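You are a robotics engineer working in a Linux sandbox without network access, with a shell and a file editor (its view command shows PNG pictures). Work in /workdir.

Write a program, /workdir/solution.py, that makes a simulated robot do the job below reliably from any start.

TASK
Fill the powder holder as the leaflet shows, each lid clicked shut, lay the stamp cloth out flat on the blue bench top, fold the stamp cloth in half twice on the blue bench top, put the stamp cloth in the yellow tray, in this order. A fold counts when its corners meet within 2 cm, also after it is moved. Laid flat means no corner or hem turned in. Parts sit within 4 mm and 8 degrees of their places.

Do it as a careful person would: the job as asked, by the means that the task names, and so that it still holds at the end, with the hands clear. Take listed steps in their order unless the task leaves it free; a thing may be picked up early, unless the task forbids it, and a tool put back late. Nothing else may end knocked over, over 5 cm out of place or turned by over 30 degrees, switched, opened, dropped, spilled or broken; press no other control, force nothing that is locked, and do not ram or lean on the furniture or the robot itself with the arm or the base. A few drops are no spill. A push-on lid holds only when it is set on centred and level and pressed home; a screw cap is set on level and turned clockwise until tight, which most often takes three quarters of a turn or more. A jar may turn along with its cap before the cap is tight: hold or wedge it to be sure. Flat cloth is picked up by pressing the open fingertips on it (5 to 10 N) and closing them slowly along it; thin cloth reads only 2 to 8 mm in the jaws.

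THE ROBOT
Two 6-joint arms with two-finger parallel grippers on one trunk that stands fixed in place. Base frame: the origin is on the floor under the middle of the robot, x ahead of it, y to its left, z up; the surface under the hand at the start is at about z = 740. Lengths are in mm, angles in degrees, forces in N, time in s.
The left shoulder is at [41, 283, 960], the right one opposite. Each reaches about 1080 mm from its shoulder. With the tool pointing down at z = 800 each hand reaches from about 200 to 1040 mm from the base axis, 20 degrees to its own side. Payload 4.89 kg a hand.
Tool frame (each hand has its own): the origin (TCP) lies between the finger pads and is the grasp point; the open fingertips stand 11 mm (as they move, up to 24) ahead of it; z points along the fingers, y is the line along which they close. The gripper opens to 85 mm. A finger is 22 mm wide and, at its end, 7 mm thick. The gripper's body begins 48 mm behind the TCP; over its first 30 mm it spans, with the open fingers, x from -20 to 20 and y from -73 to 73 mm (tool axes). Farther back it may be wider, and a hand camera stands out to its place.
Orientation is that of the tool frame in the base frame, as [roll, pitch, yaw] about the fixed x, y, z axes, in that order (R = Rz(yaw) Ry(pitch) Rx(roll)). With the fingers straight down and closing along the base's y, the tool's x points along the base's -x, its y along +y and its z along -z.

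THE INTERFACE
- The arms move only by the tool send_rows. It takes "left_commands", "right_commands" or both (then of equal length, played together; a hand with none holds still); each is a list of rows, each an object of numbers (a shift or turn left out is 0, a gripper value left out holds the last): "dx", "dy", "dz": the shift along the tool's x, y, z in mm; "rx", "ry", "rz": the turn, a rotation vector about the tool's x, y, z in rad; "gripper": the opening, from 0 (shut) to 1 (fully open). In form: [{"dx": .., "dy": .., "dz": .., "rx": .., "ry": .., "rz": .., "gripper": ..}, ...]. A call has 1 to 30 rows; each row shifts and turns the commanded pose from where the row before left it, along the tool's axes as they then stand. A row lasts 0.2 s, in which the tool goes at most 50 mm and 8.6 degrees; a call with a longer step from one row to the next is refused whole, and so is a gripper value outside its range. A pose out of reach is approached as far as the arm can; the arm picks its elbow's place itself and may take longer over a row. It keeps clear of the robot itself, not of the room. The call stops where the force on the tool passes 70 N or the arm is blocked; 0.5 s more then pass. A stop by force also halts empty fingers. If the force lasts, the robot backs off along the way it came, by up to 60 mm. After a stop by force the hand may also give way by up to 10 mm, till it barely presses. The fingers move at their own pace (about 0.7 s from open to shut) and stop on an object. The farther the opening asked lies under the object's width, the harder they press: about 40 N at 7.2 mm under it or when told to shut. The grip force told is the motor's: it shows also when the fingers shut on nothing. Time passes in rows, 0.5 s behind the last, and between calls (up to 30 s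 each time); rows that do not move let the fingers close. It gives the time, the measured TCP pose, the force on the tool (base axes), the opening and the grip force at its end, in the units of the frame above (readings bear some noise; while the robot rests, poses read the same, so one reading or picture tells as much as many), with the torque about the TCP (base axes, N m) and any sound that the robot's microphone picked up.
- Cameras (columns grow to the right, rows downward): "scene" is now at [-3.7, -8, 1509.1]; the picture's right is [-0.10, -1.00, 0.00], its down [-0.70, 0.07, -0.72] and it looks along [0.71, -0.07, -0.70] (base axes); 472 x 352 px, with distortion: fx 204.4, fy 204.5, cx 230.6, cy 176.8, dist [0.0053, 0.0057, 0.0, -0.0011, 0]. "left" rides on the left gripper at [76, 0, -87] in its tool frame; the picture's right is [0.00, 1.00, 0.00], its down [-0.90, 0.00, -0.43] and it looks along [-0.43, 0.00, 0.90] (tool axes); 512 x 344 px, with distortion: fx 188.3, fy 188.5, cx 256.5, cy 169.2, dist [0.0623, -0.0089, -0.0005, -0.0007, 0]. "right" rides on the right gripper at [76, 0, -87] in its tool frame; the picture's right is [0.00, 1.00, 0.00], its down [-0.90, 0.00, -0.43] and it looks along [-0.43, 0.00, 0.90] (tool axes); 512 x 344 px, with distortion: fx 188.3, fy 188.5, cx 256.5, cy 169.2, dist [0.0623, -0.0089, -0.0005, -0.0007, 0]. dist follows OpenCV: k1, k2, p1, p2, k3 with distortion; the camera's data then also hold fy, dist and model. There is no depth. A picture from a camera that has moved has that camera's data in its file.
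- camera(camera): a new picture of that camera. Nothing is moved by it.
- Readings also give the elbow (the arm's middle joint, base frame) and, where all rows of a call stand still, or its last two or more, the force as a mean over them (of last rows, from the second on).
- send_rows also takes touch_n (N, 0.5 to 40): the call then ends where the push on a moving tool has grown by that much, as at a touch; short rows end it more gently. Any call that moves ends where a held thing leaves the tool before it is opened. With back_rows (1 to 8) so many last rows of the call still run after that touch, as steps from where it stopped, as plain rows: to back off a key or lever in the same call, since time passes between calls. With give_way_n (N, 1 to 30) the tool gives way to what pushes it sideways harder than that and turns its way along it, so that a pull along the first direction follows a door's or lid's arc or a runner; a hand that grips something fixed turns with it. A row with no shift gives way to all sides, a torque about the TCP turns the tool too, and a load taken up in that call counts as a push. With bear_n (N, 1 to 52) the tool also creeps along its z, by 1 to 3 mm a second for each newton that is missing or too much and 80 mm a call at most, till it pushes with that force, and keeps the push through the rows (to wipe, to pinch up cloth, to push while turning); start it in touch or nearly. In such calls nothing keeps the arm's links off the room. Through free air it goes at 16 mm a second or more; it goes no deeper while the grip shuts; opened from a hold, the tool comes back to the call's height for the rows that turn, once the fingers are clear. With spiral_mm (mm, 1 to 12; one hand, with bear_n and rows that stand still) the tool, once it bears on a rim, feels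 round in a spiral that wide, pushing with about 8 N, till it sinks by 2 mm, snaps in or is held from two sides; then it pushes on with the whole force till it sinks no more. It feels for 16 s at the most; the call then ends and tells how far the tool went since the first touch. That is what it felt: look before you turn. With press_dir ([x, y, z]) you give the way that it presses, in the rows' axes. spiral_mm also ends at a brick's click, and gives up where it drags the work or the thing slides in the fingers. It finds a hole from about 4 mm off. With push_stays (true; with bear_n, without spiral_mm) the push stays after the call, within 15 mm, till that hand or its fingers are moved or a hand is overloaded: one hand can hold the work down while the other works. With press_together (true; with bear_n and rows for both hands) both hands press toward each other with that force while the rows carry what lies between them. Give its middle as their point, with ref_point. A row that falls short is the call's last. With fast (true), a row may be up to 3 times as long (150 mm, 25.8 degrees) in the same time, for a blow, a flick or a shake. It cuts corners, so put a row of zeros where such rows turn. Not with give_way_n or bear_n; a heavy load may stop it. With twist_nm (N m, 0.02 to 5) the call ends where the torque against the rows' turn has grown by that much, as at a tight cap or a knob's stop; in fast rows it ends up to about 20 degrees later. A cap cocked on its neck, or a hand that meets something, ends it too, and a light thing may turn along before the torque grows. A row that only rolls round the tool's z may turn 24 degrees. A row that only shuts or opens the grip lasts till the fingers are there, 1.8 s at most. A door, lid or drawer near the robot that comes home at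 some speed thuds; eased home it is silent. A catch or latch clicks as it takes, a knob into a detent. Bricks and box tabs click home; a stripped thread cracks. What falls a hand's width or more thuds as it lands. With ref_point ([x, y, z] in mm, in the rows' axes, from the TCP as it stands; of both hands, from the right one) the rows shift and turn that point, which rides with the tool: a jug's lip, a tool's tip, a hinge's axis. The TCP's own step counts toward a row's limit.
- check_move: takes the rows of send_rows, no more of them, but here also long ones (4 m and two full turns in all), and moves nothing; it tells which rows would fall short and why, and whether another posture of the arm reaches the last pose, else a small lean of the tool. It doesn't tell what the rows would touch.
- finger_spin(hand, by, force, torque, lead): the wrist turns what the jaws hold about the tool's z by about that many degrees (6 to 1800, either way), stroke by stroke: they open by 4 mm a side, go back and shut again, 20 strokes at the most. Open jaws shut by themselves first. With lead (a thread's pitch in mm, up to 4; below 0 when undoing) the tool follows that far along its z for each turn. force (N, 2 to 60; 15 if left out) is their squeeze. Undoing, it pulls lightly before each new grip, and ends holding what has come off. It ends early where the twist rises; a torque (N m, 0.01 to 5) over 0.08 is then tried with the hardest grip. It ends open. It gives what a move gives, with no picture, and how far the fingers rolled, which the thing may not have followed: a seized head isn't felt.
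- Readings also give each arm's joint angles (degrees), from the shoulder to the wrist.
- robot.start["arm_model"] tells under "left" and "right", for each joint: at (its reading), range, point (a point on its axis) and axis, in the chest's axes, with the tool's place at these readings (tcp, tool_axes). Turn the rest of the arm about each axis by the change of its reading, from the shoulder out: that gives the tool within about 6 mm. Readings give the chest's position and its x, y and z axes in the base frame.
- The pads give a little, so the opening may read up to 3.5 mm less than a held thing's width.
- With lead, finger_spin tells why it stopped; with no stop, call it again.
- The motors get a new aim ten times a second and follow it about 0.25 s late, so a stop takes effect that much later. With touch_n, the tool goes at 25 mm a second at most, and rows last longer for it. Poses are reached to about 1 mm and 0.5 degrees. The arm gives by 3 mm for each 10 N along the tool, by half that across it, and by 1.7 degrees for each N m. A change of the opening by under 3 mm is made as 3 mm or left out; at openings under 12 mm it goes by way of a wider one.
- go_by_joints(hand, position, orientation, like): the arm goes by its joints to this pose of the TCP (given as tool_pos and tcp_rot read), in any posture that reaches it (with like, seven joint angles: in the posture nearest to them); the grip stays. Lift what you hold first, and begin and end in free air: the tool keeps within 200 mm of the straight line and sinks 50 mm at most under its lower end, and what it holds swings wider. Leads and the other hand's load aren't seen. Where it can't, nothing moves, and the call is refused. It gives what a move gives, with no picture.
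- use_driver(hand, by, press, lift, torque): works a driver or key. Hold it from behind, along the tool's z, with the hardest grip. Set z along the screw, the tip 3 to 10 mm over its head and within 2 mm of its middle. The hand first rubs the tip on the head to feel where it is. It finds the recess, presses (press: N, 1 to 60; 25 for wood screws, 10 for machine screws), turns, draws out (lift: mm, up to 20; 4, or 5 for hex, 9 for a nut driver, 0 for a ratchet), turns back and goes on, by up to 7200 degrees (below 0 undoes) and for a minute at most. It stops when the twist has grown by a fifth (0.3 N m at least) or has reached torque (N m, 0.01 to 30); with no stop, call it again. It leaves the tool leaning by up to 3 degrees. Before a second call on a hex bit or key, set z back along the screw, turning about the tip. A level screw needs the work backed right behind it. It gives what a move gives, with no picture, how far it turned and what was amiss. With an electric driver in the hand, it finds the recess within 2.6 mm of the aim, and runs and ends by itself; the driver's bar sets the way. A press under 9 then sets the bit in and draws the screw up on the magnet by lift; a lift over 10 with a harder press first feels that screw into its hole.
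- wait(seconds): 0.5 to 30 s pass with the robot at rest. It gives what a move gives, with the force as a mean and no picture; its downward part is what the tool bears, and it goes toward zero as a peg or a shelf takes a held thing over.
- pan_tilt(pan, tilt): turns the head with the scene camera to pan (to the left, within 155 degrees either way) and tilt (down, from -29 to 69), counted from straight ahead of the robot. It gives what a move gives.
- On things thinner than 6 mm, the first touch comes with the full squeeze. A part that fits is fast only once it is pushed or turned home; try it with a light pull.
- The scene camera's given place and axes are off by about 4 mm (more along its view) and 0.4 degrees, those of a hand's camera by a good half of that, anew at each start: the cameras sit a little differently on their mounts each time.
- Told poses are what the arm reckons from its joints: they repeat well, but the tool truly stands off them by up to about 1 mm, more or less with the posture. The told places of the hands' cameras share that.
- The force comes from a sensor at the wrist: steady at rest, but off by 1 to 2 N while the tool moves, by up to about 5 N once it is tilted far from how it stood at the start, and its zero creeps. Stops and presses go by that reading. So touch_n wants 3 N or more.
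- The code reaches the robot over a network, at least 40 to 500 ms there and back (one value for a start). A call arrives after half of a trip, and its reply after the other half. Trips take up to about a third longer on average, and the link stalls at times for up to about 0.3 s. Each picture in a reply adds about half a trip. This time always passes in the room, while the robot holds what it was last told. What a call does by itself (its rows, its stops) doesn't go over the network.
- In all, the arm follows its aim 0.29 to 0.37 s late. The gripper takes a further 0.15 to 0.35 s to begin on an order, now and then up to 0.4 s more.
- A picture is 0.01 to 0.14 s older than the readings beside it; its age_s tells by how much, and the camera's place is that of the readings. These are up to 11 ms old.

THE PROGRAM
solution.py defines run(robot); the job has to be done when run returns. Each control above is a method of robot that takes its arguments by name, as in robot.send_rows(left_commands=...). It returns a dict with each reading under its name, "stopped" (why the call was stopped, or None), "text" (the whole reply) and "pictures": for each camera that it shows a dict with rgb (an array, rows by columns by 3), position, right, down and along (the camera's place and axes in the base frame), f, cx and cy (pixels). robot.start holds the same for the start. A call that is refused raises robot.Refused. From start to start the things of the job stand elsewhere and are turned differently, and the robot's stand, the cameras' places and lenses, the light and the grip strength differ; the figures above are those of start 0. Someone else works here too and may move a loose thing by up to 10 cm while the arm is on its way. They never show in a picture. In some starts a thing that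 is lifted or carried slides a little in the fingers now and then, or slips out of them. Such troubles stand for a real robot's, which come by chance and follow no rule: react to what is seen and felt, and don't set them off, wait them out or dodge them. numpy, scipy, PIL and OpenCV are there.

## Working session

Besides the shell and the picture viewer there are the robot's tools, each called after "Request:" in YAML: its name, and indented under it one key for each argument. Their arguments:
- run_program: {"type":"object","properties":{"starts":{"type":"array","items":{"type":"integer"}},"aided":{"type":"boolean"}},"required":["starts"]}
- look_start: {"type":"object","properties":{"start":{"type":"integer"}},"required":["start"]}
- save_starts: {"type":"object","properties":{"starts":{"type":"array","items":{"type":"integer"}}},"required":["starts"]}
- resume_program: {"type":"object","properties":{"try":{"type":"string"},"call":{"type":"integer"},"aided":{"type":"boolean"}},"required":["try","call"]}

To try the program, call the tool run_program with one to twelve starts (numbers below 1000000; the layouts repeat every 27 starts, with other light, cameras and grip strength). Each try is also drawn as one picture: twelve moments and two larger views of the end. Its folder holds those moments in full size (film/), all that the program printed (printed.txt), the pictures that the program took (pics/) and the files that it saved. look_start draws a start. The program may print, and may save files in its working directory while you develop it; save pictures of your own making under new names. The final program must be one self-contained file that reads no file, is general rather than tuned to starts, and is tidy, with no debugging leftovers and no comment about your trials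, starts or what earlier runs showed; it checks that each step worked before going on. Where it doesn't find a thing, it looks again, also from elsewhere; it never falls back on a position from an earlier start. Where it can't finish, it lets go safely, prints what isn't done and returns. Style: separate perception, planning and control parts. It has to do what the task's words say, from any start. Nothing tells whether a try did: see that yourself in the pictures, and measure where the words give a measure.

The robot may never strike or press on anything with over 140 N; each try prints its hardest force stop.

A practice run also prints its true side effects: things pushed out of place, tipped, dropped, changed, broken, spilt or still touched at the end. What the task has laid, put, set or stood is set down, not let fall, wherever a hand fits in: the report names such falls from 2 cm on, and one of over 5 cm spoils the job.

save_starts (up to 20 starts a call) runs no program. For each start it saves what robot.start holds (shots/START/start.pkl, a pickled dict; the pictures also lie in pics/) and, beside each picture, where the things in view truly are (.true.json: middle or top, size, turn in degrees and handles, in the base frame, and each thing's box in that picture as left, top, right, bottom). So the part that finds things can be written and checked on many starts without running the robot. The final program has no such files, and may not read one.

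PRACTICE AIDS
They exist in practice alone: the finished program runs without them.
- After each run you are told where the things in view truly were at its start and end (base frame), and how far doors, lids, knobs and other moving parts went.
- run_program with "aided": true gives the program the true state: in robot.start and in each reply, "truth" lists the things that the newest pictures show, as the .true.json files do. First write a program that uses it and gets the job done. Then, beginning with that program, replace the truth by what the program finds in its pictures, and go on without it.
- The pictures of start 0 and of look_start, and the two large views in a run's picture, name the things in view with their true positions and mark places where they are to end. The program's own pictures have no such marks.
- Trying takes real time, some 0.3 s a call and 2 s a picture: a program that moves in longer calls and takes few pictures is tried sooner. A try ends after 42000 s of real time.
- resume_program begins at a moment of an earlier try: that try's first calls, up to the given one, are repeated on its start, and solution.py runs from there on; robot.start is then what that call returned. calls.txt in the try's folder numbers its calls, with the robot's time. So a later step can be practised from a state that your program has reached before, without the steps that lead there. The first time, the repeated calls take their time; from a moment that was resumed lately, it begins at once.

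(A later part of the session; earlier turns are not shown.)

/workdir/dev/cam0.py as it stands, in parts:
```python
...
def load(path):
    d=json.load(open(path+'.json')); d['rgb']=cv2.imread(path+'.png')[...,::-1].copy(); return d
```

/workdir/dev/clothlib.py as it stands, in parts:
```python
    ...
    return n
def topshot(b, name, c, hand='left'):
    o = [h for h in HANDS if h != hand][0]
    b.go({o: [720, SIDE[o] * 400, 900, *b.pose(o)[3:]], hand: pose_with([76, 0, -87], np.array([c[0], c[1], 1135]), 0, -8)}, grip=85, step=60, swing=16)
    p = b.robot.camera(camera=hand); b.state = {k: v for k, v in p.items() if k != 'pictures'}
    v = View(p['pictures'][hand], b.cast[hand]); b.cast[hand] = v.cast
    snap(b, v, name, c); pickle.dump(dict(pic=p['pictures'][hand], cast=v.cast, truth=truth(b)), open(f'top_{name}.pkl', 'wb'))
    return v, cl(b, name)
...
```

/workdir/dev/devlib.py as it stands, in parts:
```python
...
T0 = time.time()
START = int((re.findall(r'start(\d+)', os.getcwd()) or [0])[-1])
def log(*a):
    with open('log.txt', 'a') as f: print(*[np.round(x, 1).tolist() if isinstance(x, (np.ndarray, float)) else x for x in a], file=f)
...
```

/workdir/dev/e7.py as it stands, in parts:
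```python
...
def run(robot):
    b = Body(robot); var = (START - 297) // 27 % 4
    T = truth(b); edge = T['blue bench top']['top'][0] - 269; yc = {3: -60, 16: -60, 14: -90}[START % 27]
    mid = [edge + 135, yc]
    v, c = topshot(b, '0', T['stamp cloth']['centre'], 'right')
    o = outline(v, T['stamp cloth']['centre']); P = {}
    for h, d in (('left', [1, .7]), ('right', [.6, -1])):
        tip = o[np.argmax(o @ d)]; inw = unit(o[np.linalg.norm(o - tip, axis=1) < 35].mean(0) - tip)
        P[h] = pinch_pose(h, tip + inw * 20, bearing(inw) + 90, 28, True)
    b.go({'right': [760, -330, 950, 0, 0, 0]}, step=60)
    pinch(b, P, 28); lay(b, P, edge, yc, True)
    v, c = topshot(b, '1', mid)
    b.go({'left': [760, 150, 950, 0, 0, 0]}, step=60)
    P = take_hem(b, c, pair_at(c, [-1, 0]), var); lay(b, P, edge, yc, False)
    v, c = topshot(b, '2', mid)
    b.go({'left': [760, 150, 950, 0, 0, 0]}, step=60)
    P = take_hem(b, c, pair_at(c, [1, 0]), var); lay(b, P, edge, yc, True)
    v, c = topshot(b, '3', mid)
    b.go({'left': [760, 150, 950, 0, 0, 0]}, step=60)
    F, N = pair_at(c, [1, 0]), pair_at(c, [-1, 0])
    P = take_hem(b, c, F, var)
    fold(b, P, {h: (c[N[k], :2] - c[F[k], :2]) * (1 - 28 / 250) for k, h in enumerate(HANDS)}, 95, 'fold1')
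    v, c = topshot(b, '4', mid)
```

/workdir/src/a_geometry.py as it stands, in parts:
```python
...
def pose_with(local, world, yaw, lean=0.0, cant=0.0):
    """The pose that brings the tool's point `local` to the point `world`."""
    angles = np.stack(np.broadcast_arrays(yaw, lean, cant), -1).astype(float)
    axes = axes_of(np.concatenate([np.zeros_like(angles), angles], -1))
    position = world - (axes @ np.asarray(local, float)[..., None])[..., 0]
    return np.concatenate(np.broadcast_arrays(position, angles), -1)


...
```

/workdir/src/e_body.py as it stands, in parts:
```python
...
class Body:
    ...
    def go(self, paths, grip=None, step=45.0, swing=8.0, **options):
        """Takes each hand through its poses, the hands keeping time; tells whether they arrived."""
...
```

Request:
run_program:
  starts: [300,327,354,381,313,340,367,394]
  aided: true

```text
start 300: the program crashed; ended at 2 s after 2 calls; force stops 0; side effects: none; picture: runs/009_start300/film.png
truly, at the start (base frame, mm): powder holder middle [988.0, -119.0, 749.0], turned -109.0 degrees; champagne powder jar middle [879.0, 239.0, 757.0], turned 128.0 degrees; white powder jar middle [758.0, 338.0, 757.0], turned -137.0 degrees; teal powder jar middle [647.0, 134.0, 757.0], turned 59.0 degrees; ruby powder jar middle [745.0, 462.0, 757.0], turned 150.0 degrees; anti static dabber middle [818.0, 246.0, 776.0], turned -10.0 degrees; powder brush middle [890.0, 327.0, 776.0], turned -151.0 degrees; gold jar lid middle [666.0, 384.0, 746.0], turned -114.0 degrees; white jar lid middle [777.0, 105.0, 746.0], turned 163.0 degrees; teal jar lid middle [674.0, 243.0, 746.0], turned 117.0 degrees; red jar lid middle [746.0, 202.0, 746.0], turned -180.0 degrees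; stamp cloth middle [724.0, -159.0, 755.0], its own corners [[732.0, -82.0, 742.0], [814.0, -104.0, 741.0], [791.0, -271.0, 746.0], [588.0, -231.0, 756.0]], 38% lying open; blue bench top top [869.0, -75.0, 740.0], turned -90.0 degrees; cloth tray top [786.0, -443.0, 744.0], turned -94.0 degrees; yellow tray middle [786.0, -443.0, 751.0], turned -94.0 degrees
truly, at the end (base frame, mm): powder holder middle [988.0, -119.0, 749.0], turned -109.0 degrees; champagne powder jar middle [879.0, 239.0, 757.0], turned 128.0 degrees; white powder jar middle [758.0, 338.0, 757.0], turned -137.0 degrees; teal powder jar middle [647.0, 134.0, 757.0], turned 59.0 degrees; ruby powder jar middle [745.0, 462.0, 757.0], turned 150.0 degrees; anti static dabber middle [818.0, 246.0, 776.0], turned -10.0 degrees; powder brush middle [890.0, 327.0, 776.0], turned -151.0 degrees; gold jar lid middle [666.0, 384.0, 746.0], turned -114.0 degrees; white jar lid middle [777.0, 105.0, 746.0], turned 163.0 degrees; teal jar lid middle [674.0, 243.0, 746.0], turned 117.0 degrees; red jar lid middle [746.0, 202.0, 746.0], turned -180.0 degrees; stamp cloth middle [724.0, -159.0, 755.0], its own corners [[732.0, -82.0, 742.0], [814.0, -104.0, 741.0], [791.0, -271.0, 746.0], [588.0, -231.0, 756.0]], 38% lying open; blue bench top top [869.0, -75.0, 740.0], turned -90.0 degrees; cloth tray top [786.0, -443.0, 744.0], turned -94.0 degrees; powder leaflet middle [1036.0, 312.0, 873.0], turned -89.0 degrees; yellow tray middle [786.0, -443.0, 751.0], turned -94.0 degrees
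Traceback (most recent call last):
  File "solution.py", line 368, in run
    b.go({'right': [760, -330, 950, 0, 0, 0]}, step=60)
    ~~~~^^^^^^^^^^^^^^^^^^^^^^^^^^^^^^^^^^^^^^^^^^^^^^^
  File "solution.py", line 216, in go
    tracks = {h: np.vstack([self.pose(h), unwound(h, np.atleast_2d(p))]) for h, p in paths.items()}
                            ~~~~~~~~~^^^
  File "solution.py", line 192, in pose
    axes = Rotation.from_euler('xyz', self.state[hand + '_tcp_rot'], degrees=True).as_matrix()
                                      ~~~~~~~~~~^^^^^^^^^^^^^^^^^^^
KeyError: 'right_tcp_rot'

start 327: the program crashed; ended at 3 s after 2 calls; force stops 0; side effects: none; picture: runs/009_start327/film.png
truly, at the start (base frame, mm): powder holder middle [988.0, -119.0, 749.0], turned -109.0 degrees; champagne powder jar middle [879.0, 239.0, 757.0], turned 128.0 degrees; white powder jar middle [758.0, 338.0, 757.0], turned -137.0 degrees; teal powder jar middle [647.0, 134.0, 757.0], turned 59.0 degrees; ruby powder jar middle [745.0, 462.0, 757.0], turned 150.0 degrees; anti static dabber middle [818.0, 246.0, 776.0], turned -10.0 degrees; powder brush middle [890.0, 327.0, 776.0], turned -151.0 degrees; gold jar lid middle [666.0, 384.0, 746.0], turned -114.0 degrees; white jar lid middle [777.0, 105.0, 746.0], turned 163.0 degrees; teal jar lid middle [674.0, 243.0, 746.0], turned 117.0 degrees; red jar lid middle [746.0, 202.0, 746.0], turned -180.0 degrees; stamp cloth middle [724.0, -159.0, 755.0], its own corners [[732.0, -82.0, 742.0], [814.0, -104.0, 741.0], [791.0, -271.0, 746.0], [588.0, -231.0, 756.0]], 38% lying open; blue bench top top [869.0, -75.0, 740.0], turned -90.0 degrees; cloth tray top [786.0, -443.0, 744.0], turned -94.0 degrees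; yellow tray middle [786.0, -443.0, 751.0], turned -94.0 degrees; powder leaflet middle [1036.0, 312.0, 873.0], turned -89.0 degrees
truly, at the end (base frame, mm): powder holder middle [988.0, -119.0, 749.0], turned -109.0 degrees; champagne powder jar middle [879.0, 239.0, 757.0], turned 128.0 degrees; white powder jar middle [758.0, 338.0, 757.0], turned -137.0 degrees; teal powder jar middle [647.0, 134.0, 757.0], turned 59.0 degrees; ruby powder jar middle [745.0, 462.0, 757.0], turned 150.0 degrees; anti static dabber middle [818.0, 246.0, 776.0], turned -10.0 degrees; powder brush middle [890.0, 327.0, 776.0], turned -151.0 degrees; gold jar lid middle [666.0, 384.0, 746.0], turned -114.0 degrees; white jar lid middle [777.0, 105.0, 746.0], turned 163.0 degrees; teal jar lid middle [674.0, 243.0, 746.0], turned 117.0 degrees; red jar lid middle [746.0, 202.0, 746.0], turned -180.0 degrees; stamp cloth middle [724.0, -159.0, 755.0], its own corners [[732.0, -82.0, 742.0], [814.0, -104.0, 741.0], [791.0, -271.0, 746.0], [588.0, -231.0, 756.0]], 38% lying open; blue bench top top [869.0, -75.0, 740.0], turned -90.0 degrees; cloth tray top [786.0, -443.0, 744.0], turned -94.0 degrees; powder leaflet middle [1036.0, 312.0, 873.0], turned -89.0 degrees; yellow tray middle [786.0, -443.0, 751.0], turned -94.0 degrees
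Traceback (most recent call last):
  File "solution.py", line 368, in run
    b.go({'right': [760, -330, 950, 0, 0, 0]}, step=60)
    ~~~~^^^^^^^^^^^^^^^^^^^^^^^^^^^^^^^^^^^^^^^^^^^^^^^
  File "solution.py", line 216, in go
    tracks = {h: np.vstack([self.pose(h), unwound(h, np.atleast_2d(p))]) for h, p in paths.items()}
                            ~~~~~~~~~^^^
  File "solution.py", line 192, in pose
    axes = Rotation.from_euler('xyz', self.state[hand + '_tcp_rot'], degrees=True).as_matrix()
                                      ~~~~~~~~~~^^^^^^^^^^^^^^^^^^^
KeyError: 'right_tcp_rot'

start 354: the program crashed; ended at 2 s after 2 calls; force stops 0; side effects: none; picture: runs/009_start354/film.png
truly, at the start (base frame, mm): powder holder middle [988.0, -119.0, 749.0], turned -109.0 degrees; champagne powder jar middle [879.0, 239.0, 757.0], turned 128.0 degrees; white powder jar middle [758.0, 338.0, 757.0], turned -137.0 degrees; teal powder jar middle [647.0, 134.0, 757.0], turned 59.0 degrees; ruby powder jar middle [745.0, 462.0, 757.0], turned 150.0 degrees; anti static dabber middle [818.0, 246.0, 776.0], turned -10.0 degrees; powder brush middle [890.0, 327.0, 776.0], turned -151.0 degrees; gold jar lid middle [666.0, 384.0, 746.0], turned -114.0 degrees; white jar lid middle [777.0, 105.0, 746.0], turned 163.0 degrees; teal jar lid middle [674.0, 243.0, 746.0], turned 117.0 degrees; red jar lid middle [746.0, 202.0, 746.0], turned -180.0 degrees; stamp cloth middle [724.0, -159.0, 755.0], its own corners [[732.0, -82.0, 742.0], [814.0, -104.0, 741.0], [791.0, -271.0, 746.0], [588.0, -231.0, 756.0]], 38% lying open; blue bench top top [869.0, -75.0, 740.0], turned -90.0 degrees; cloth tray top [786.0, -443.0, 744.0], turned -94.0 degrees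; powder leaflet middle [1036.0, 312.0, 873.0], turned -89.0 degrees; yellow tray middle [786.0, -443.0, 751.0], turned -94.0 degrees
truly, at the end (base frame, mm): powder holder middle [988.0, -119.0, 749.0], turned -109.0 degrees; champagne powder jar middle [879.0, 239.0, 757.0], turned 128.0 degrees; white powder jar middle [758.0, 338.0, 757.0], turned -137.0 degrees; teal powder jar middle [647.0, 134.0, 757.0], turned 59.0 degrees; ruby powder jar middle [745.0, 462.0, 757.0], turned 150.0 degrees; anti static dabber middle [818.0, 246.0, 776.0], turned -10.0 degrees; powder brush middle [890.0, 327.0, 776.0], turned -151.0 degrees; gold jar lid middle [666.0, 384.0, 746.0], turned -114.0 degrees; white jar lid middle [777.0, 105.0, 746.0], turned 163.0 degrees; teal jar lid middle [674.0, 243.0, 746.0], turned 117.0 degrees; red jar lid middle [746.0, 202.0, 746.0], turned -180.0 degrees; stamp cloth middle [724.0, -159.0, 755.0], its own corners [[732.0, -82.0, 742.0], [814.0, -104.0, 741.0], [791.0, -271.0, 746.0], [588.0, -231.0, 756.0]], 38% lying open; blue bench top top [869.0, -75.0, 740.0], turned -90.0 degrees; cloth tray top [786.0, -443.0, 744.0], turned -94.0 degrees; powder leaflet middle [1036.0, 312.0, 873.0], turned -89.0 degrees; yellow tray middle [786.0, -443.0, 751.0], turned -94.0 degrees
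Traceback (most recent call last):
  File "solution.py", line 368, in run
    b.go({'right': [760, -330, 950, 0, 0, 0]}, step=60)
    ~~~~^^^^^^^^^^^^^^^^^^^^^^^^^^^^^^^^^^^^^^^^^^^^^^^
  File "solution.py", line 216, in go
    tracks = {h: np.vstack([self.pose(h), unwound(h, np.atleast_2d(p))]) for h, p in paths.items()}
                            ~~~~~~~~~^^^
  File "solution.py", line 192, in pose
    axes = Rotation.from_euler('xyz', self.state[hand + '_tcp_rot'], degrees=True).as_matrix()
                                      ~~~~~~~~~~^^^^^^^^^^^^^^^^^^^
KeyError: 'right_tcp_rot'

start 381: the program crashed; ended at 3 s after 2 calls; force stops 0; side effects: none; picture: runs/009_start381/film.png
truly, at the start (base frame, mm): powder holder middle [988.0, -119.0, 749.0], turned -109.0 degrees; champagne powder jar middle [879.0, 239.0, 757.0], turned 128.0 degrees; white powder jar middle [758.0, 338.0, 757.0], turned -137.0 degrees; teal powder jar middle [647.0, 134.0, 757.0], turned 59.0 degrees; ruby powder jar middle [745.0, 462.0, 757.0], turned 150.0 degrees; anti static dabber middle [818.0, 246.0, 776.0], turned -10.0 degrees; powder brush middle [890.0, 327.0, 776.0], turned -151.0 degrees; gold jar lid middle [666.0, 384.0, 746.0], turned -114.0 degrees; white jar lid middle [777.0, 105.0, 746.0], turned 163.0 degrees; teal jar lid middle [674.0, 243.0, 746.0], turned 117.0 degrees; red jar lid middle [746.0, 202.0, 746.0], turned -180.0 degrees; stamp cloth middle [724.0, -159.0, 755.0], its own corners [[732.0, -82.0, 742.0], [814.0, -104.0, 741.0], [791.0, -271.0, 746.0], [588.0, -231.0, 756.0]], 38% lying open; blue bench top top [869.0, -75.0, 740.0], turned -90.0 degrees; cloth tray top [786.0, -443.0, 744.0], turned -94.0 degrees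; yellow tray middle [786.0, -443.0, 751.0], turned -94.0 degrees
truly, at the end (base frame, mm): powder holder middle [988.0, -119.0, 749.0], turned -109.0 degrees; champagne powder jar middle [879.0, 239.0, 757.0], turned 128.0 degrees; white powder jar middle [758.0, 338.0, 757.0], turned -137.0 degrees; teal powder jar middle [647.0, 134.0, 757.0], turned 59.0 degrees; ruby powder jar middle [745.0, 462.0, 757.0], turned 150.0 degrees; anti static dabber middle [818.0, 246.0, 776.0], turned -10.0 degrees; powder brush middle [890.0, 327.0, 776.0], turned -151.0 degrees; gold jar lid middle [666.0, 384.0, 746.0], turned -114.0 degrees; white jar lid middle [777.0, 105.0, 746.0], turned 163.0 degrees; teal jar lid middle [674.0, 243.0, 746.0], turned 117.0 degrees; red jar lid middle [746.0, 202.0, 746.0], turned -180.0 degrees; stamp cloth middle [724.0, -159.0, 755.0], its own corners [[732.0, -82.0, 742.0], [814.0, -104.0, 741.0], [791.0, -271.0, 746.0], [588.0, -231.0, 756.0]], 38% lying open; blue bench top top [869.0, -75.0, 740.0], turned -90.0 degrees; cloth tray top [786.0, -443.0, 744.0], turned -94.0 degrees; powder leaflet middle [1036.0, 312.0, 873.0], turned -89.0 degrees; yellow tray middle [786.0, -443.0, 751.0], turned -94.0 degrees
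Traceback (most recent call last):
  File "solution.py", line 368, in run
    b.go({'right': [760, -330, 950, 0, 0, 0]}, step=60)
    ~~~~^^^^^^^^^^^^^^^^^^^^^^^^^^^^^^^^^^^^^^^^^^^^^^^
  File "solution.py", line 216, in go
    tracks = {h: np.vstack([self.pose(h), unwound(h, np.atleast_2d(p))]) for h, p in paths.items()}
                            ~~~~~~~~~^^^
  File "solution.py", line 192, in pose
    axes = Rotation.from_euler('xyz', self.state[hand + '_tcp_rot'], degrees=True).as_matrix()
                                      ~~~~~~~~~~^^^^^^^^^^^^^^^^^^^
KeyError: 'right_tcp_rot'

start 313: the program crashed; ended at 2 s after 2 calls; force stops 0; side effects: none; picture: runs/009_start313/film.png
truly, at the start (base frame, mm): powder holder middle [959.0, -36.0, 749.0], turned -94.0 degrees; champagne powder jar middle [797.0, 99.0, 757.0], turned -18.0 degrees; white powder jar middle [706.0, 279.0, 757.0], turned -80.0 degrees; teal powder jar middle [749.0, 187.0, 757.0], turned 169.0 degrees; anti static dabber middle [792.0, 344.0, 776.0], turned -93.0 degrees; powder brush middle [714.0, 111.0, 776.0], turned -127.0 degrees; gold jar lid middle [668.0, 350.0, 746.0], turned -112.0 degrees; white jar lid middle [676.0, 510.0, 746.0], turned -15.0 degrees; teal jar lid middle [789.0, 443.0, 746.0], turned -43.0 degrees; red jar lid middle [871.0, 304.0, 746.0], turned -9.0 degrees; stamp cloth middle [760.0, -99.0, 754.0], its own corners [[783.0, -14.0, 741.0], [835.0, -70.0, 741.0], [795.0, -224.0, 741.0], [619.0, -151.0, 741.0]], 37% lying open; blue bench top top [869.0, -25.0, 740.0], turned -90.0 degrees; cloth tray top [773.0, -371.0, 744.0], turned -93.0 degrees; yellow tray middle [773.0, -371.0, 751.0], turned -93.0 degrees
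truly, at the end (base frame, mm): powder holder middle [959.0, -36.0, 749.0], turned -94.0 degrees; champagne powder jar middle [797.0, 99.0, 757.0], turned -18.0 degrees; white powder jar middle [706.0, 279.0, 757.0], turned -80.0 degrees; teal powder jar middle [749.0, 187.0, 757.0], turned 169.0 degrees; ruby powder jar middle [815.0, 516.0, 757.0], turned 72.0 degrees; anti static dabber middle [792.0, 344.0, 776.0], turned -93.0 degrees; powder brush middle [714.0, 111.0, 776.0], turned -127.0 degrees; gold jar lid middle [668.0, 350.0, 746.0], turned -112.0 degrees; white jar lid middle [676.0, 510.0, 746.0], turned -15.0 degrees; teal jar lid middle [789.0, 443.0, 746.0], turned -43.0 degrees; red jar lid middle [871.0, 304.0, 746.0], turned -9.0 degrees; stamp cloth middle [760.0, -99.0, 754.0], its own corners [[783.0, -14.0, 741.0], [835.0, -70.0, 741.0], [795.0, -224.0, 741.0], [619.0, -151.0, 741.0]], 37% lying open; blue bench top top [869.0, -25.0, 740.0], turned -90.0 degrees; cloth tray top [773.0, -371.0, 744.0], turned -93.0 degrees; powder leaflet middle [1039.0, 370.0, 873.0], turned -90.0 degrees; yellow tray middle [773.0, -371.0, 751.0], turned -93.0 degrees
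Traceback (most recent call last):
  File "solution.py", line 368, in run
    b.go({'right': [760, -330, 950, 0, 0, 0]}, step=60)
    ~~~~^^^^^^^^^^^^^^^^^^^^^^^^^^^^^^^^^^^^^^^^^^^^^^^
  File "solution.py", line 216, in go
    tracks = {h: np.vstack([self.pose(h), unwound(h, np.atleast_2d(p))]) for h, p in paths.items()}
                            ~~~~~~~~~^^^
  File "solution.py", line 192, in pose
    axes = Rotation.from_euler('xyz', self.state[hand + '_tcp_rot'], degrees=True).as_matrix()
                                      ~~~~~~~~~~^^^^^^^^^^^^^^^^^^^
KeyError: 'right_tcp_rot'

start 340: the program crashed; ended at 2 s after 2 calls; force stops 0; side effects: none; picture: runs/009_start340/film.png
truly, at the start (base frame, mm): powder holder middle [959.0, -36.0, 749.0], turned -94.0 degrees; champagne powder jar middle [797.0, 99.0, 757.0], turned -18.0 degrees; white powder jar middle [706.0, 279.0, 757.0], turned -80.0 degrees; teal powder jar middle [749.0, 187.0, 757.0], turned 169.0 degrees; ruby powder jar middle [815.0, 516.0, 757.0], turned 72.0 degrees; anti static dabber middle [792.0, 344.0, 776.0], turned -93.0 degrees; powder brush middle [714.0, 111.0, 776.0], turned -127.0 degrees; gold jar lid middle [668.0, 350.0, 746.0], turned -112.0 degrees; white jar lid middle [676.0, 510.0, 746.0], turned -15.0 degrees; teal jar lid middle [789.0, 443.0, 746.0], turned -43.0 degrees; red jar lid middle [871.0, 304.0, 746.0], turned -9.0 degrees; stamp cloth middle [760.0, -99.0, 754.0], its own corners [[783.0, -14.0, 741.0], [835.0, -70.0, 741.0], [795.0, -224.0, 741.0], [619.0, -151.0, 741.0]], 37% lying open; blue bench top top [869.0, -25.0, 740.0], turned -90.0 degrees; cloth tray top [773.0, -371.0, 744.0], turned -93.0 degrees; yellow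 tray middle [773.0, -371.0, 751.0], turned -93.0 degrees
truly, at the end (base frame, mm): powder holder middle [959.0, -36.0, 749.0], turned -94.0 degrees; champagne powder jar middle [797.0, 99.0, 757.0], turned -18.0 degrees; white powder jar middle [706.0, 279.0, 757.0], turned -80.0 degrees; teal powder jar middle [749.0, 187.0, 757.0], turned 169.0 degrees; ruby powder jar middle [815.0, 516.0, 757.0], turned 72.0 degrees; anti static dabber middle [792.0, 344.0, 776.0], turned -93.0 degrees; powder brush middle [714.0, 111.0, 776.0], turned -127.0 degrees; gold jar lid middle [668.0, 350.0, 746.0], turned -112.0 degrees; white jar lid middle [676.0, 510.0, 746.0], turned -15.0 degrees; teal jar lid middle [789.0, 443.0, 746.0], turned -43.0 degrees; red jar lid middle [871.0, 304.0, 746.0], turned -9.0 degrees; stamp cloth middle [760.0, -99.0, 754.0], its own corners [[783.0, -14.0, 741.0], [835.0, -70.0, 741.0], [795.0, -224.0, 741.0], [619.0, -151.0, 741.0]], 37% lying open; blue bench top top [869.0, -25.0, 740.0], turned -90.0 degrees; cloth tray top [773.0, -371.0, 744.0], turned -93.0 degrees; powder leaflet middle [1039.0, 370.0, 873.0], turned -90.0 degrees; yellow tray middle [773.0, -371.0, 751.0], turned -93.0 degrees
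Traceback (most recent call last):
  File "solution.py", line 368, in run
    b.go({'right': [760, -330, 950, 0, 0, 0]}, step=60)
    ~~~~^^^^^^^^^^^^^^^^^^^^^^^^^^^^^^^^^^^^^^^^^^^^^^^
  File "solution.py", line 216, in go
    tracks = {h: np.vstack([self.pose(h), unwound(h, np.atleast_2d(p))]) for h, p in paths.items()}
                            ~~~~~~~~~^^^
  File "solution.py", line 192, in pose
    axes = Rotation.from_euler('xyz', self.state[hand + '_tcp_rot'], degrees=True).as_matrix()
                                      ~~~~~~~~~~^^^^^^^^^^^^^^^^^^^
KeyError: 'right_tcp_rot'

start 367: the program crashed; ended at 3 s after 2 calls; force stops 0; side effects: none; picture: runs/009_start367/film.png
truly, at the start (base frame, mm): powder holder middle [959.0, -36.0, 749.0], turned -94.0 degrees; champagne powder jar middle [797.0, 99.0, 757.0], turned -18.0 degrees; white powder jar middle [706.0, 279.0, 757.0], turned -80.0 degrees; teal powder jar middle [749.0, 187.0, 757.0], turned 169.0 degrees; ruby powder jar middle [815.0, 516.0, 757.0], turned 72.0 degrees; anti static dabber middle [792.0, 344.0, 776.0], turned -93.0 degrees; powder brush middle [714.0, 111.0, 776.0], turned -127.0 degrees; gold jar lid middle [668.0, 350.0, 746.0], turned -112.0 degrees; white jar lid middle [676.0, 510.0, 746.0], turned -15.0 degrees; teal jar lid middle [789.0, 443.0, 746.0], turned -43.0 degrees; red jar lid middle [871.0, 304.0, 746.0], turned -9.0 degrees; stamp cloth middle [760.0, -99.0, 754.0], its own corners [[783.0, -14.0, 741.0], [835.0, -70.0, 741.0], [795.0, -224.0, 741.0], [619.0, -151.0, 741.0]], 37% lying open; blue bench top top [869.0, -25.0, 740.0], turned -90.0 degrees; cloth tray top [773.0, -371.0, 744.0], turned -93.0 degrees; yellow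 tray middle [773.0, -371.0, 751.0], turned -93.0 degrees
truly, at the end (base frame, mm): powder holder middle [959.0, -36.0, 749.0], turned -94.0 degrees; champagne powder jar middle [797.0, 99.0, 757.0], turned -18.0 degrees; white powder jar middle [706.0, 279.0, 757.0], turned -80.0 degrees; teal powder jar middle [749.0, 187.0, 757.0], turned 169.0 degrees; ruby powder jar middle [815.0, 516.0, 757.0], turned 72.0 degrees; anti static dabber middle [792.0, 344.0, 776.0], turned -93.0 degrees; powder brush middle [714.0, 111.0, 776.0], turned -127.0 degrees; gold jar lid middle [668.0, 350.0, 746.0], turned -112.0 degrees; white jar lid middle [676.0, 510.0, 746.0], turned -15.0 degrees; teal jar lid middle [789.0, 443.0, 746.0], turned -43.0 degrees; red jar lid middle [871.0, 304.0, 746.0], turned -9.0 degrees; stamp cloth middle [760.0, -99.0, 754.0], its own corners [[783.0, -14.0, 741.0], [835.0, -70.0, 741.0], [795.0, -224.0, 741.0], [619.0, -151.0, 741.0]], 37% lying open; blue bench top top [869.0, -25.0, 740.0], turned -90.0 degrees; cloth tray top [773.0, -371.0, 744.0], turned -93.0 degrees; powder leaflet middle [1039.0, 370.0, 873.0], turned -90.0 degrees; yellow tray middle [773.0, -371.0, 751.0], turned -93.0 degrees
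Traceback (most recent call last):
  File "solution.py", line 368, in run
    b.go({'right': [760, -330, 950, 0, 0, 0]}, step=60)
    ~~~~^^^^^^^^^^^^^^^^^^^^^^^^^^^^^^^^^^^^^^^^^^^^^^^
  File "solution.py", line 216, in go
    tracks = {h: np.vstack([self.pose(h), unwound(h, np.atleast_2d(p))]) for h, p in paths.items()}
                            ~~~~~~~~~^^^
  File "solution.py", line 192, in pose
    axes = Rotation.from_euler('xyz', self.state[hand + '_tcp_rot'], degrees=True).as_matrix()
                                      ~~~~~~~~~~^^^^^^^^^^^^^^^^^^^
KeyError: 'right_tcp_rot'

start 394: the program crashed; ended at 3 s after 2 calls; force stops 0; side effects: none; picture: runs/009_start394/film.png
truly, at the start (base frame, mm): powder holder middle [959.0, -36.0, 749.0], turned -94.0 degrees; champagne powder jar middle [797.0, 99.0, 757.0], turned -18.0 degrees; white powder jar middle [706.0, 279.0, 757.0], turned -80.0 degrees; teal powder jar middle [749.0, 187.0, 757.0], turned 169.0 degrees; ruby powder jar middle [815.0, 516.0, 757.0], turned 72.0 degrees; anti static dabber middle [792.0, 344.0, 776.0], turned -93.0 degrees; powder brush middle [714.0, 111.0, 776.0], turned -127.0 degrees; gold jar lid middle [668.0, 350.0, 746.0], turned -112.0 degrees; white jar lid middle [676.0, 510.0, 746.0], turned -15.0 degrees; teal jar lid middle [789.0, 443.0, 746.0], turned -43.0 degrees; red jar lid middle [871.0, 304.0, 746.0], turned -9.0 degrees; stamp cloth middle [760.0, -99.0, 754.0], its own corners [[783.0, -14.0, 741.0], [835.0, -70.0, 741.0], [795.0, -224.0, 741.0], [619.0, -151.0, 741.0]], 37% lying open; blue bench top top [869.0, -25.0, 740.0], turned -90.0 degrees; cloth tray top [773.0, -371.0, 744.0], turned -93.0 degrees; yellow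 tray middle [773.0, -371.0, 751.0], turned -93.0 degrees; powder leaflet middle [1039.0, 370.0, 873.0], turned -90.0 degrees
truly, at the end (base frame, mm): powder holder middle [959.0, -36.0, 749.0], turned -94.0 degrees; champagne powder jar middle [797.0, 99.0, 757.0], turned -18.0 degrees; white powder jar middle [706.0, 279.0, 757.0], turned -80.0 degrees; teal powder jar middle [749.0, 187.0, 757.0], turned 169.0 degrees; ruby powder jar middle [815.0, 516.0, 757.0], turned 72.0 degrees; anti static dabber middle [792.0, 344.0, 776.0], turned -93.0 degrees; powder brush middle [714.0, 111.0, 776.0], turned -127.0 degrees; gold jar lid middle [668.0, 350.0, 746.0], turned -112.0 degrees; white jar lid middle [676.0, 510.0, 746.0], turned -15.0 degrees; teal jar lid middle [789.0, 443.0, 746.0], turned -43.0 degrees; red jar lid middle [871.0, 304.0, 746.0], turned -9.0 degrees; stamp cloth middle [760.0, -99.0, 754.0], its own corners [[783.0, -14.0, 741.0], [835.0, -70.0, 741.0], [795.0, -224.0, 741.0], [619.0, -151.0, 741.0]], 37% lying open; blue bench top top [869.0, -25.0, 740.0], turned -90.0 degrees; cloth tray top [773.0, -371.0, 744.0], turned -93.0 degrees; powder leaflet middle [1039.0, 370.0, 873.0], turned -90.0 degrees; yellow tray middle [773.0, -371.0, 751.0], turned -93.0 degrees
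Traceback (most recent call last):
  File "solution.py", line 368, in run
    b.go({'right': [760, -330, 950, 0, 0, 0]}, step=60)
    ~~~~^^^^^^^^^^^^^^^^^^^^^^^^^^^^^^^^^^^^^^^^^^^^^^^
  File "solution.py", line 216, in go
    tracks = {h: np.vstack([self.pose(h), unwound(h, np.atleast_2d(p))]) for h, p in paths.items()}
                            ~~~~~~~~~^^^
  File "solution.py", line 192, in pose
    axes = Rotation.from_euler('xyz', self.state[hand + '_tcp_rot'], degrees=True).as_matrix()
                                      ~~~~~~~~~~^^^^^^^^^^^^^^^^^^^
KeyError: 'right_tcp_rot'
```

```bash
cd /workdir && cat > dev/mock0.py <<'E'
"""kinematic dry run with a canned picture: python3 dev/mock0.py START"""
import sys, os, pickle, copy, numpy as np
from scipy.spatial.transform import Rotation as Ro
st=int(sys.argv[1]); os.makedirs(f'/tmp/mock/start{st}',exist_ok=True); os.chdir(f'/tmp/mock/start{st}'); open('log.txt','w')
G={}; exec(open('/workdir/solution.py').read(),G)
D=pickle.load(open('/workdir/runs/008_start111/data.pkl','rb'))
class R:
    Refused=RuntimeError
    def __init__(s):
        s.start=dict(D['start']); s.start['truth']=list(D['truth'].values()); s.s=dict(s.start); s.n=0
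    def send_rows(s,left_commands=None,right_commands=None,**o):
        s.s=dict(s.s); s.s['stopped']=None; s.s['text']=''; s.n+=1; k=3 if o.get('fast') else 1
        if left_commands and right_commands: assert len(left_commands)==len(right_commands)
        for h,rows in (('left',left_commands),('right',right_commands)):
            if not rows: continue
            assert len(rows)<=30
            p=np.array(s.s[h+'_tool_pos']); M=Ro.from_euler('xyz',s.s[h+'_tcp_rot'],degrees=True)
            for r in rows:
                d=np.array([r.get(x,0) for x in('dx','dy','dz')]); w=np.array([r.get(x,0) for x in('rx','ry','rz')])
                assert np.linalg.norm(d)<=50*k and np.degrees(np.linalg.norm(w))<=8.6*k,(d,w)
                p=p+M.apply(d); M=M*Ro.from_rotvec(w)
                if 'gripper' in r: s.s[h+'_width']=max(2,85*r['gripper'])
                q=G['pose_from'](p,M.as_matrix())
                if not G['within_reach'](h,q): print('call',s.n,h,'out of reach',q.round(),np.round(G['arm_posture'](h,q)[:2]))
            s.s[h+'_tool_pos']=p.tolist(); s.s[h+'_tcp_rot']=M.as_euler('xyz',degrees=True).tolist()
        s.s['clock']+=.2*len(left_commands or right_commands)+.7
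        return s.s
    def camera(s,camera):
        x=[x for x in D['shots'] if x['tag']=='cloth'][0]
        return dict(pictures={camera:x['pic']},truth=s.start['truth'],text='',stopped=None,clock=s.s['clock'])
r=R(); G['run'](r); print('calls',r.n,'clock',r.s['clock']); print(open('log.txt').read()[-int(sys.argv[2]) if len(sys.argv)>2 else -300:])
E
cat > dev/devtail.py <<'E'

_run = run
def run(robot):
    try: _run(robot)
    except Exception:
        import traceback; log(traceback.format_exc())
    log('END real', time.time() - T0)
E
sed -i "s/b.state = {k: v for k, v in p.items() if k != 'pictures'}/b.state = dict(b.state, truth=p.get('truth', []))/" dev/clothlib.py
cat src/a_geometry.py src/b_view.py src/e_body.py dev/devlib.py dev/clothlib.py dev/e7.py dev/devtail.py > solution.py && python3 dev/mock0.py 300 900 | tail -30
```

```text
call 15 left out of reach [819. -14. 959.   4.  -5.   0.] [820.  24.]
call 15 left out of reach [809. -37. 999.   2.  -6.   0.] [841.  24.]
call 15 left out of reach [ 798.  -60. 1038.    0.   -8.    0.] [865.  23.]
call 16 left out of reach [ 789.   -8. 1016.    0.   -6.    0.] [817.  21.]
call 29 left out of reach [ 798.  -60. 1038.    0.   -8.   -0.] [865.  23.]
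call 30 left out of reach [ 789.   -7. 1016.    0.   -6.   -0.] [817.  21.]
call 43 left out of reach [821.  -8. 950. -61.  -4.  -0.] [815. -40.]
call 43 left out of reach [815. -21. 972. -46.  -5.  -0.] [829. -24.]
call 43 left out of reach [810. -34. 994. -31.  -6.  -0.] [843.  -8.]
call 43 left out of reach [ 804.  -47. 1016.  -15.   -7.   -0.] [856.   8.]
call 43 left out of reach [ 798.  -60. 1038.    0.   -8.   -0.] [865.  23.]
call 44 left out of reach [ 789.   -7. 1016.   -0.   -6.   -0.] [817.  21.]
call 54 left out of reach [763. -77. 943. -73. -10.  -0.] [819. -44.]
call 54 left out of reach [770. -74. 962. -59. -10.  -0.] [833. -31.]
call 54 left out of reach [777. -70. 981. -44.  -9.  -0.] [844. -17.]
call 54 left out of reach [ 784.  -67. 1000.  -29.   -9.   -0.] [853.  -4.]
call 54 left out of reach [ 791.  -63. 1019.  -15.   -8.   -0.] [860.  10.]
call 54 left out of reach [ 798.  -60. 1038.   -0.   -8.   -0.] [865.  23.]
calls 54 clock 109.59999999999997
sides [85, 169, 207, 208]
pinched t=97.4/1 | l [800, -113, 770, -146, -12, 0] F=[0.0, 0.0, 0.0] w=2 | r [779, -255, 768, 126, 0, 0] F=[0.0, 0.0, 0.0] w=2
fold1 top t=100.5/1 | l [763, -104, 869, -146, -12, 0] F=[0.0, 0.0, 0.0] w=2 | r [689, -237, 868, 126, 0, 0] F=[0.0, 0.0, 0.0] w=2
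   top [[732, -82, 2], [814, -104, 1], [791, -271, 6], [588, -231, 16]] open 0.4 top 784.0 sides [85, 169, 207, 208]
   down [[732, -82, 2], [814, -104, 1], [791, -271, 6], [588, -231, 16]] open 0.4 top 784.0 sides [85, 169, 207, 208]
fold1 down t=104.3/1 | l [727, -94, 779, -146, -12, 0] F=[0.0, 0.0, 0.0] w=2 | r [599, -219, 777, 126, 0, 0] F=[0.0, 0.0, 0.0] w=2
   pressed [[732, -82, 2], [814, -104, 1], [791, -271, 6], [588, -231, 16]] open 0.4 top 784.0 sides [85, 169, 207, 208]
   4 [[732, -82, 2], [814, -104, 1], [791, -271, 6], [588, -231, 16]] open 0.4 top 784.0 sides [85, 169, 207, 208]
END real 1.2
```

```bash
cd /workdir && python3 - <<'E'
s=open('dev/clothlib.py').read()
s=s.replace("hand='left'):","hand='right'):").replace("pose_with([76, 0, -87], np.array([c[0], c[1], 1135]), 0, -8)","[c[0] + 15, c[1], 1040, 0, 0, 0]")
open('dev/clothlib.py','w').write(s)
s=open('dev/e7.py').read()
s=s.replace("b.go({'left': [760, 150, 950, 0, 0, 0]}, step=60)","b.go({'right': [760, -250, 950, 0, 0, 0]}, step=60)")
open('dev/e7.py','w').write(s)
E
cat src/a_geometry.py src/b_view.py src/e_body.py dev/devlib.py dev/clothlib.py dev/e7.py dev/devtail.py > solution.py && python3 dev/mock0.py 300 50 | tail -30
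```

```text
calls 54 clock 110.39999999999995
 top 784.0 sides [85, 169, 207, 208]
END real 0.8
```

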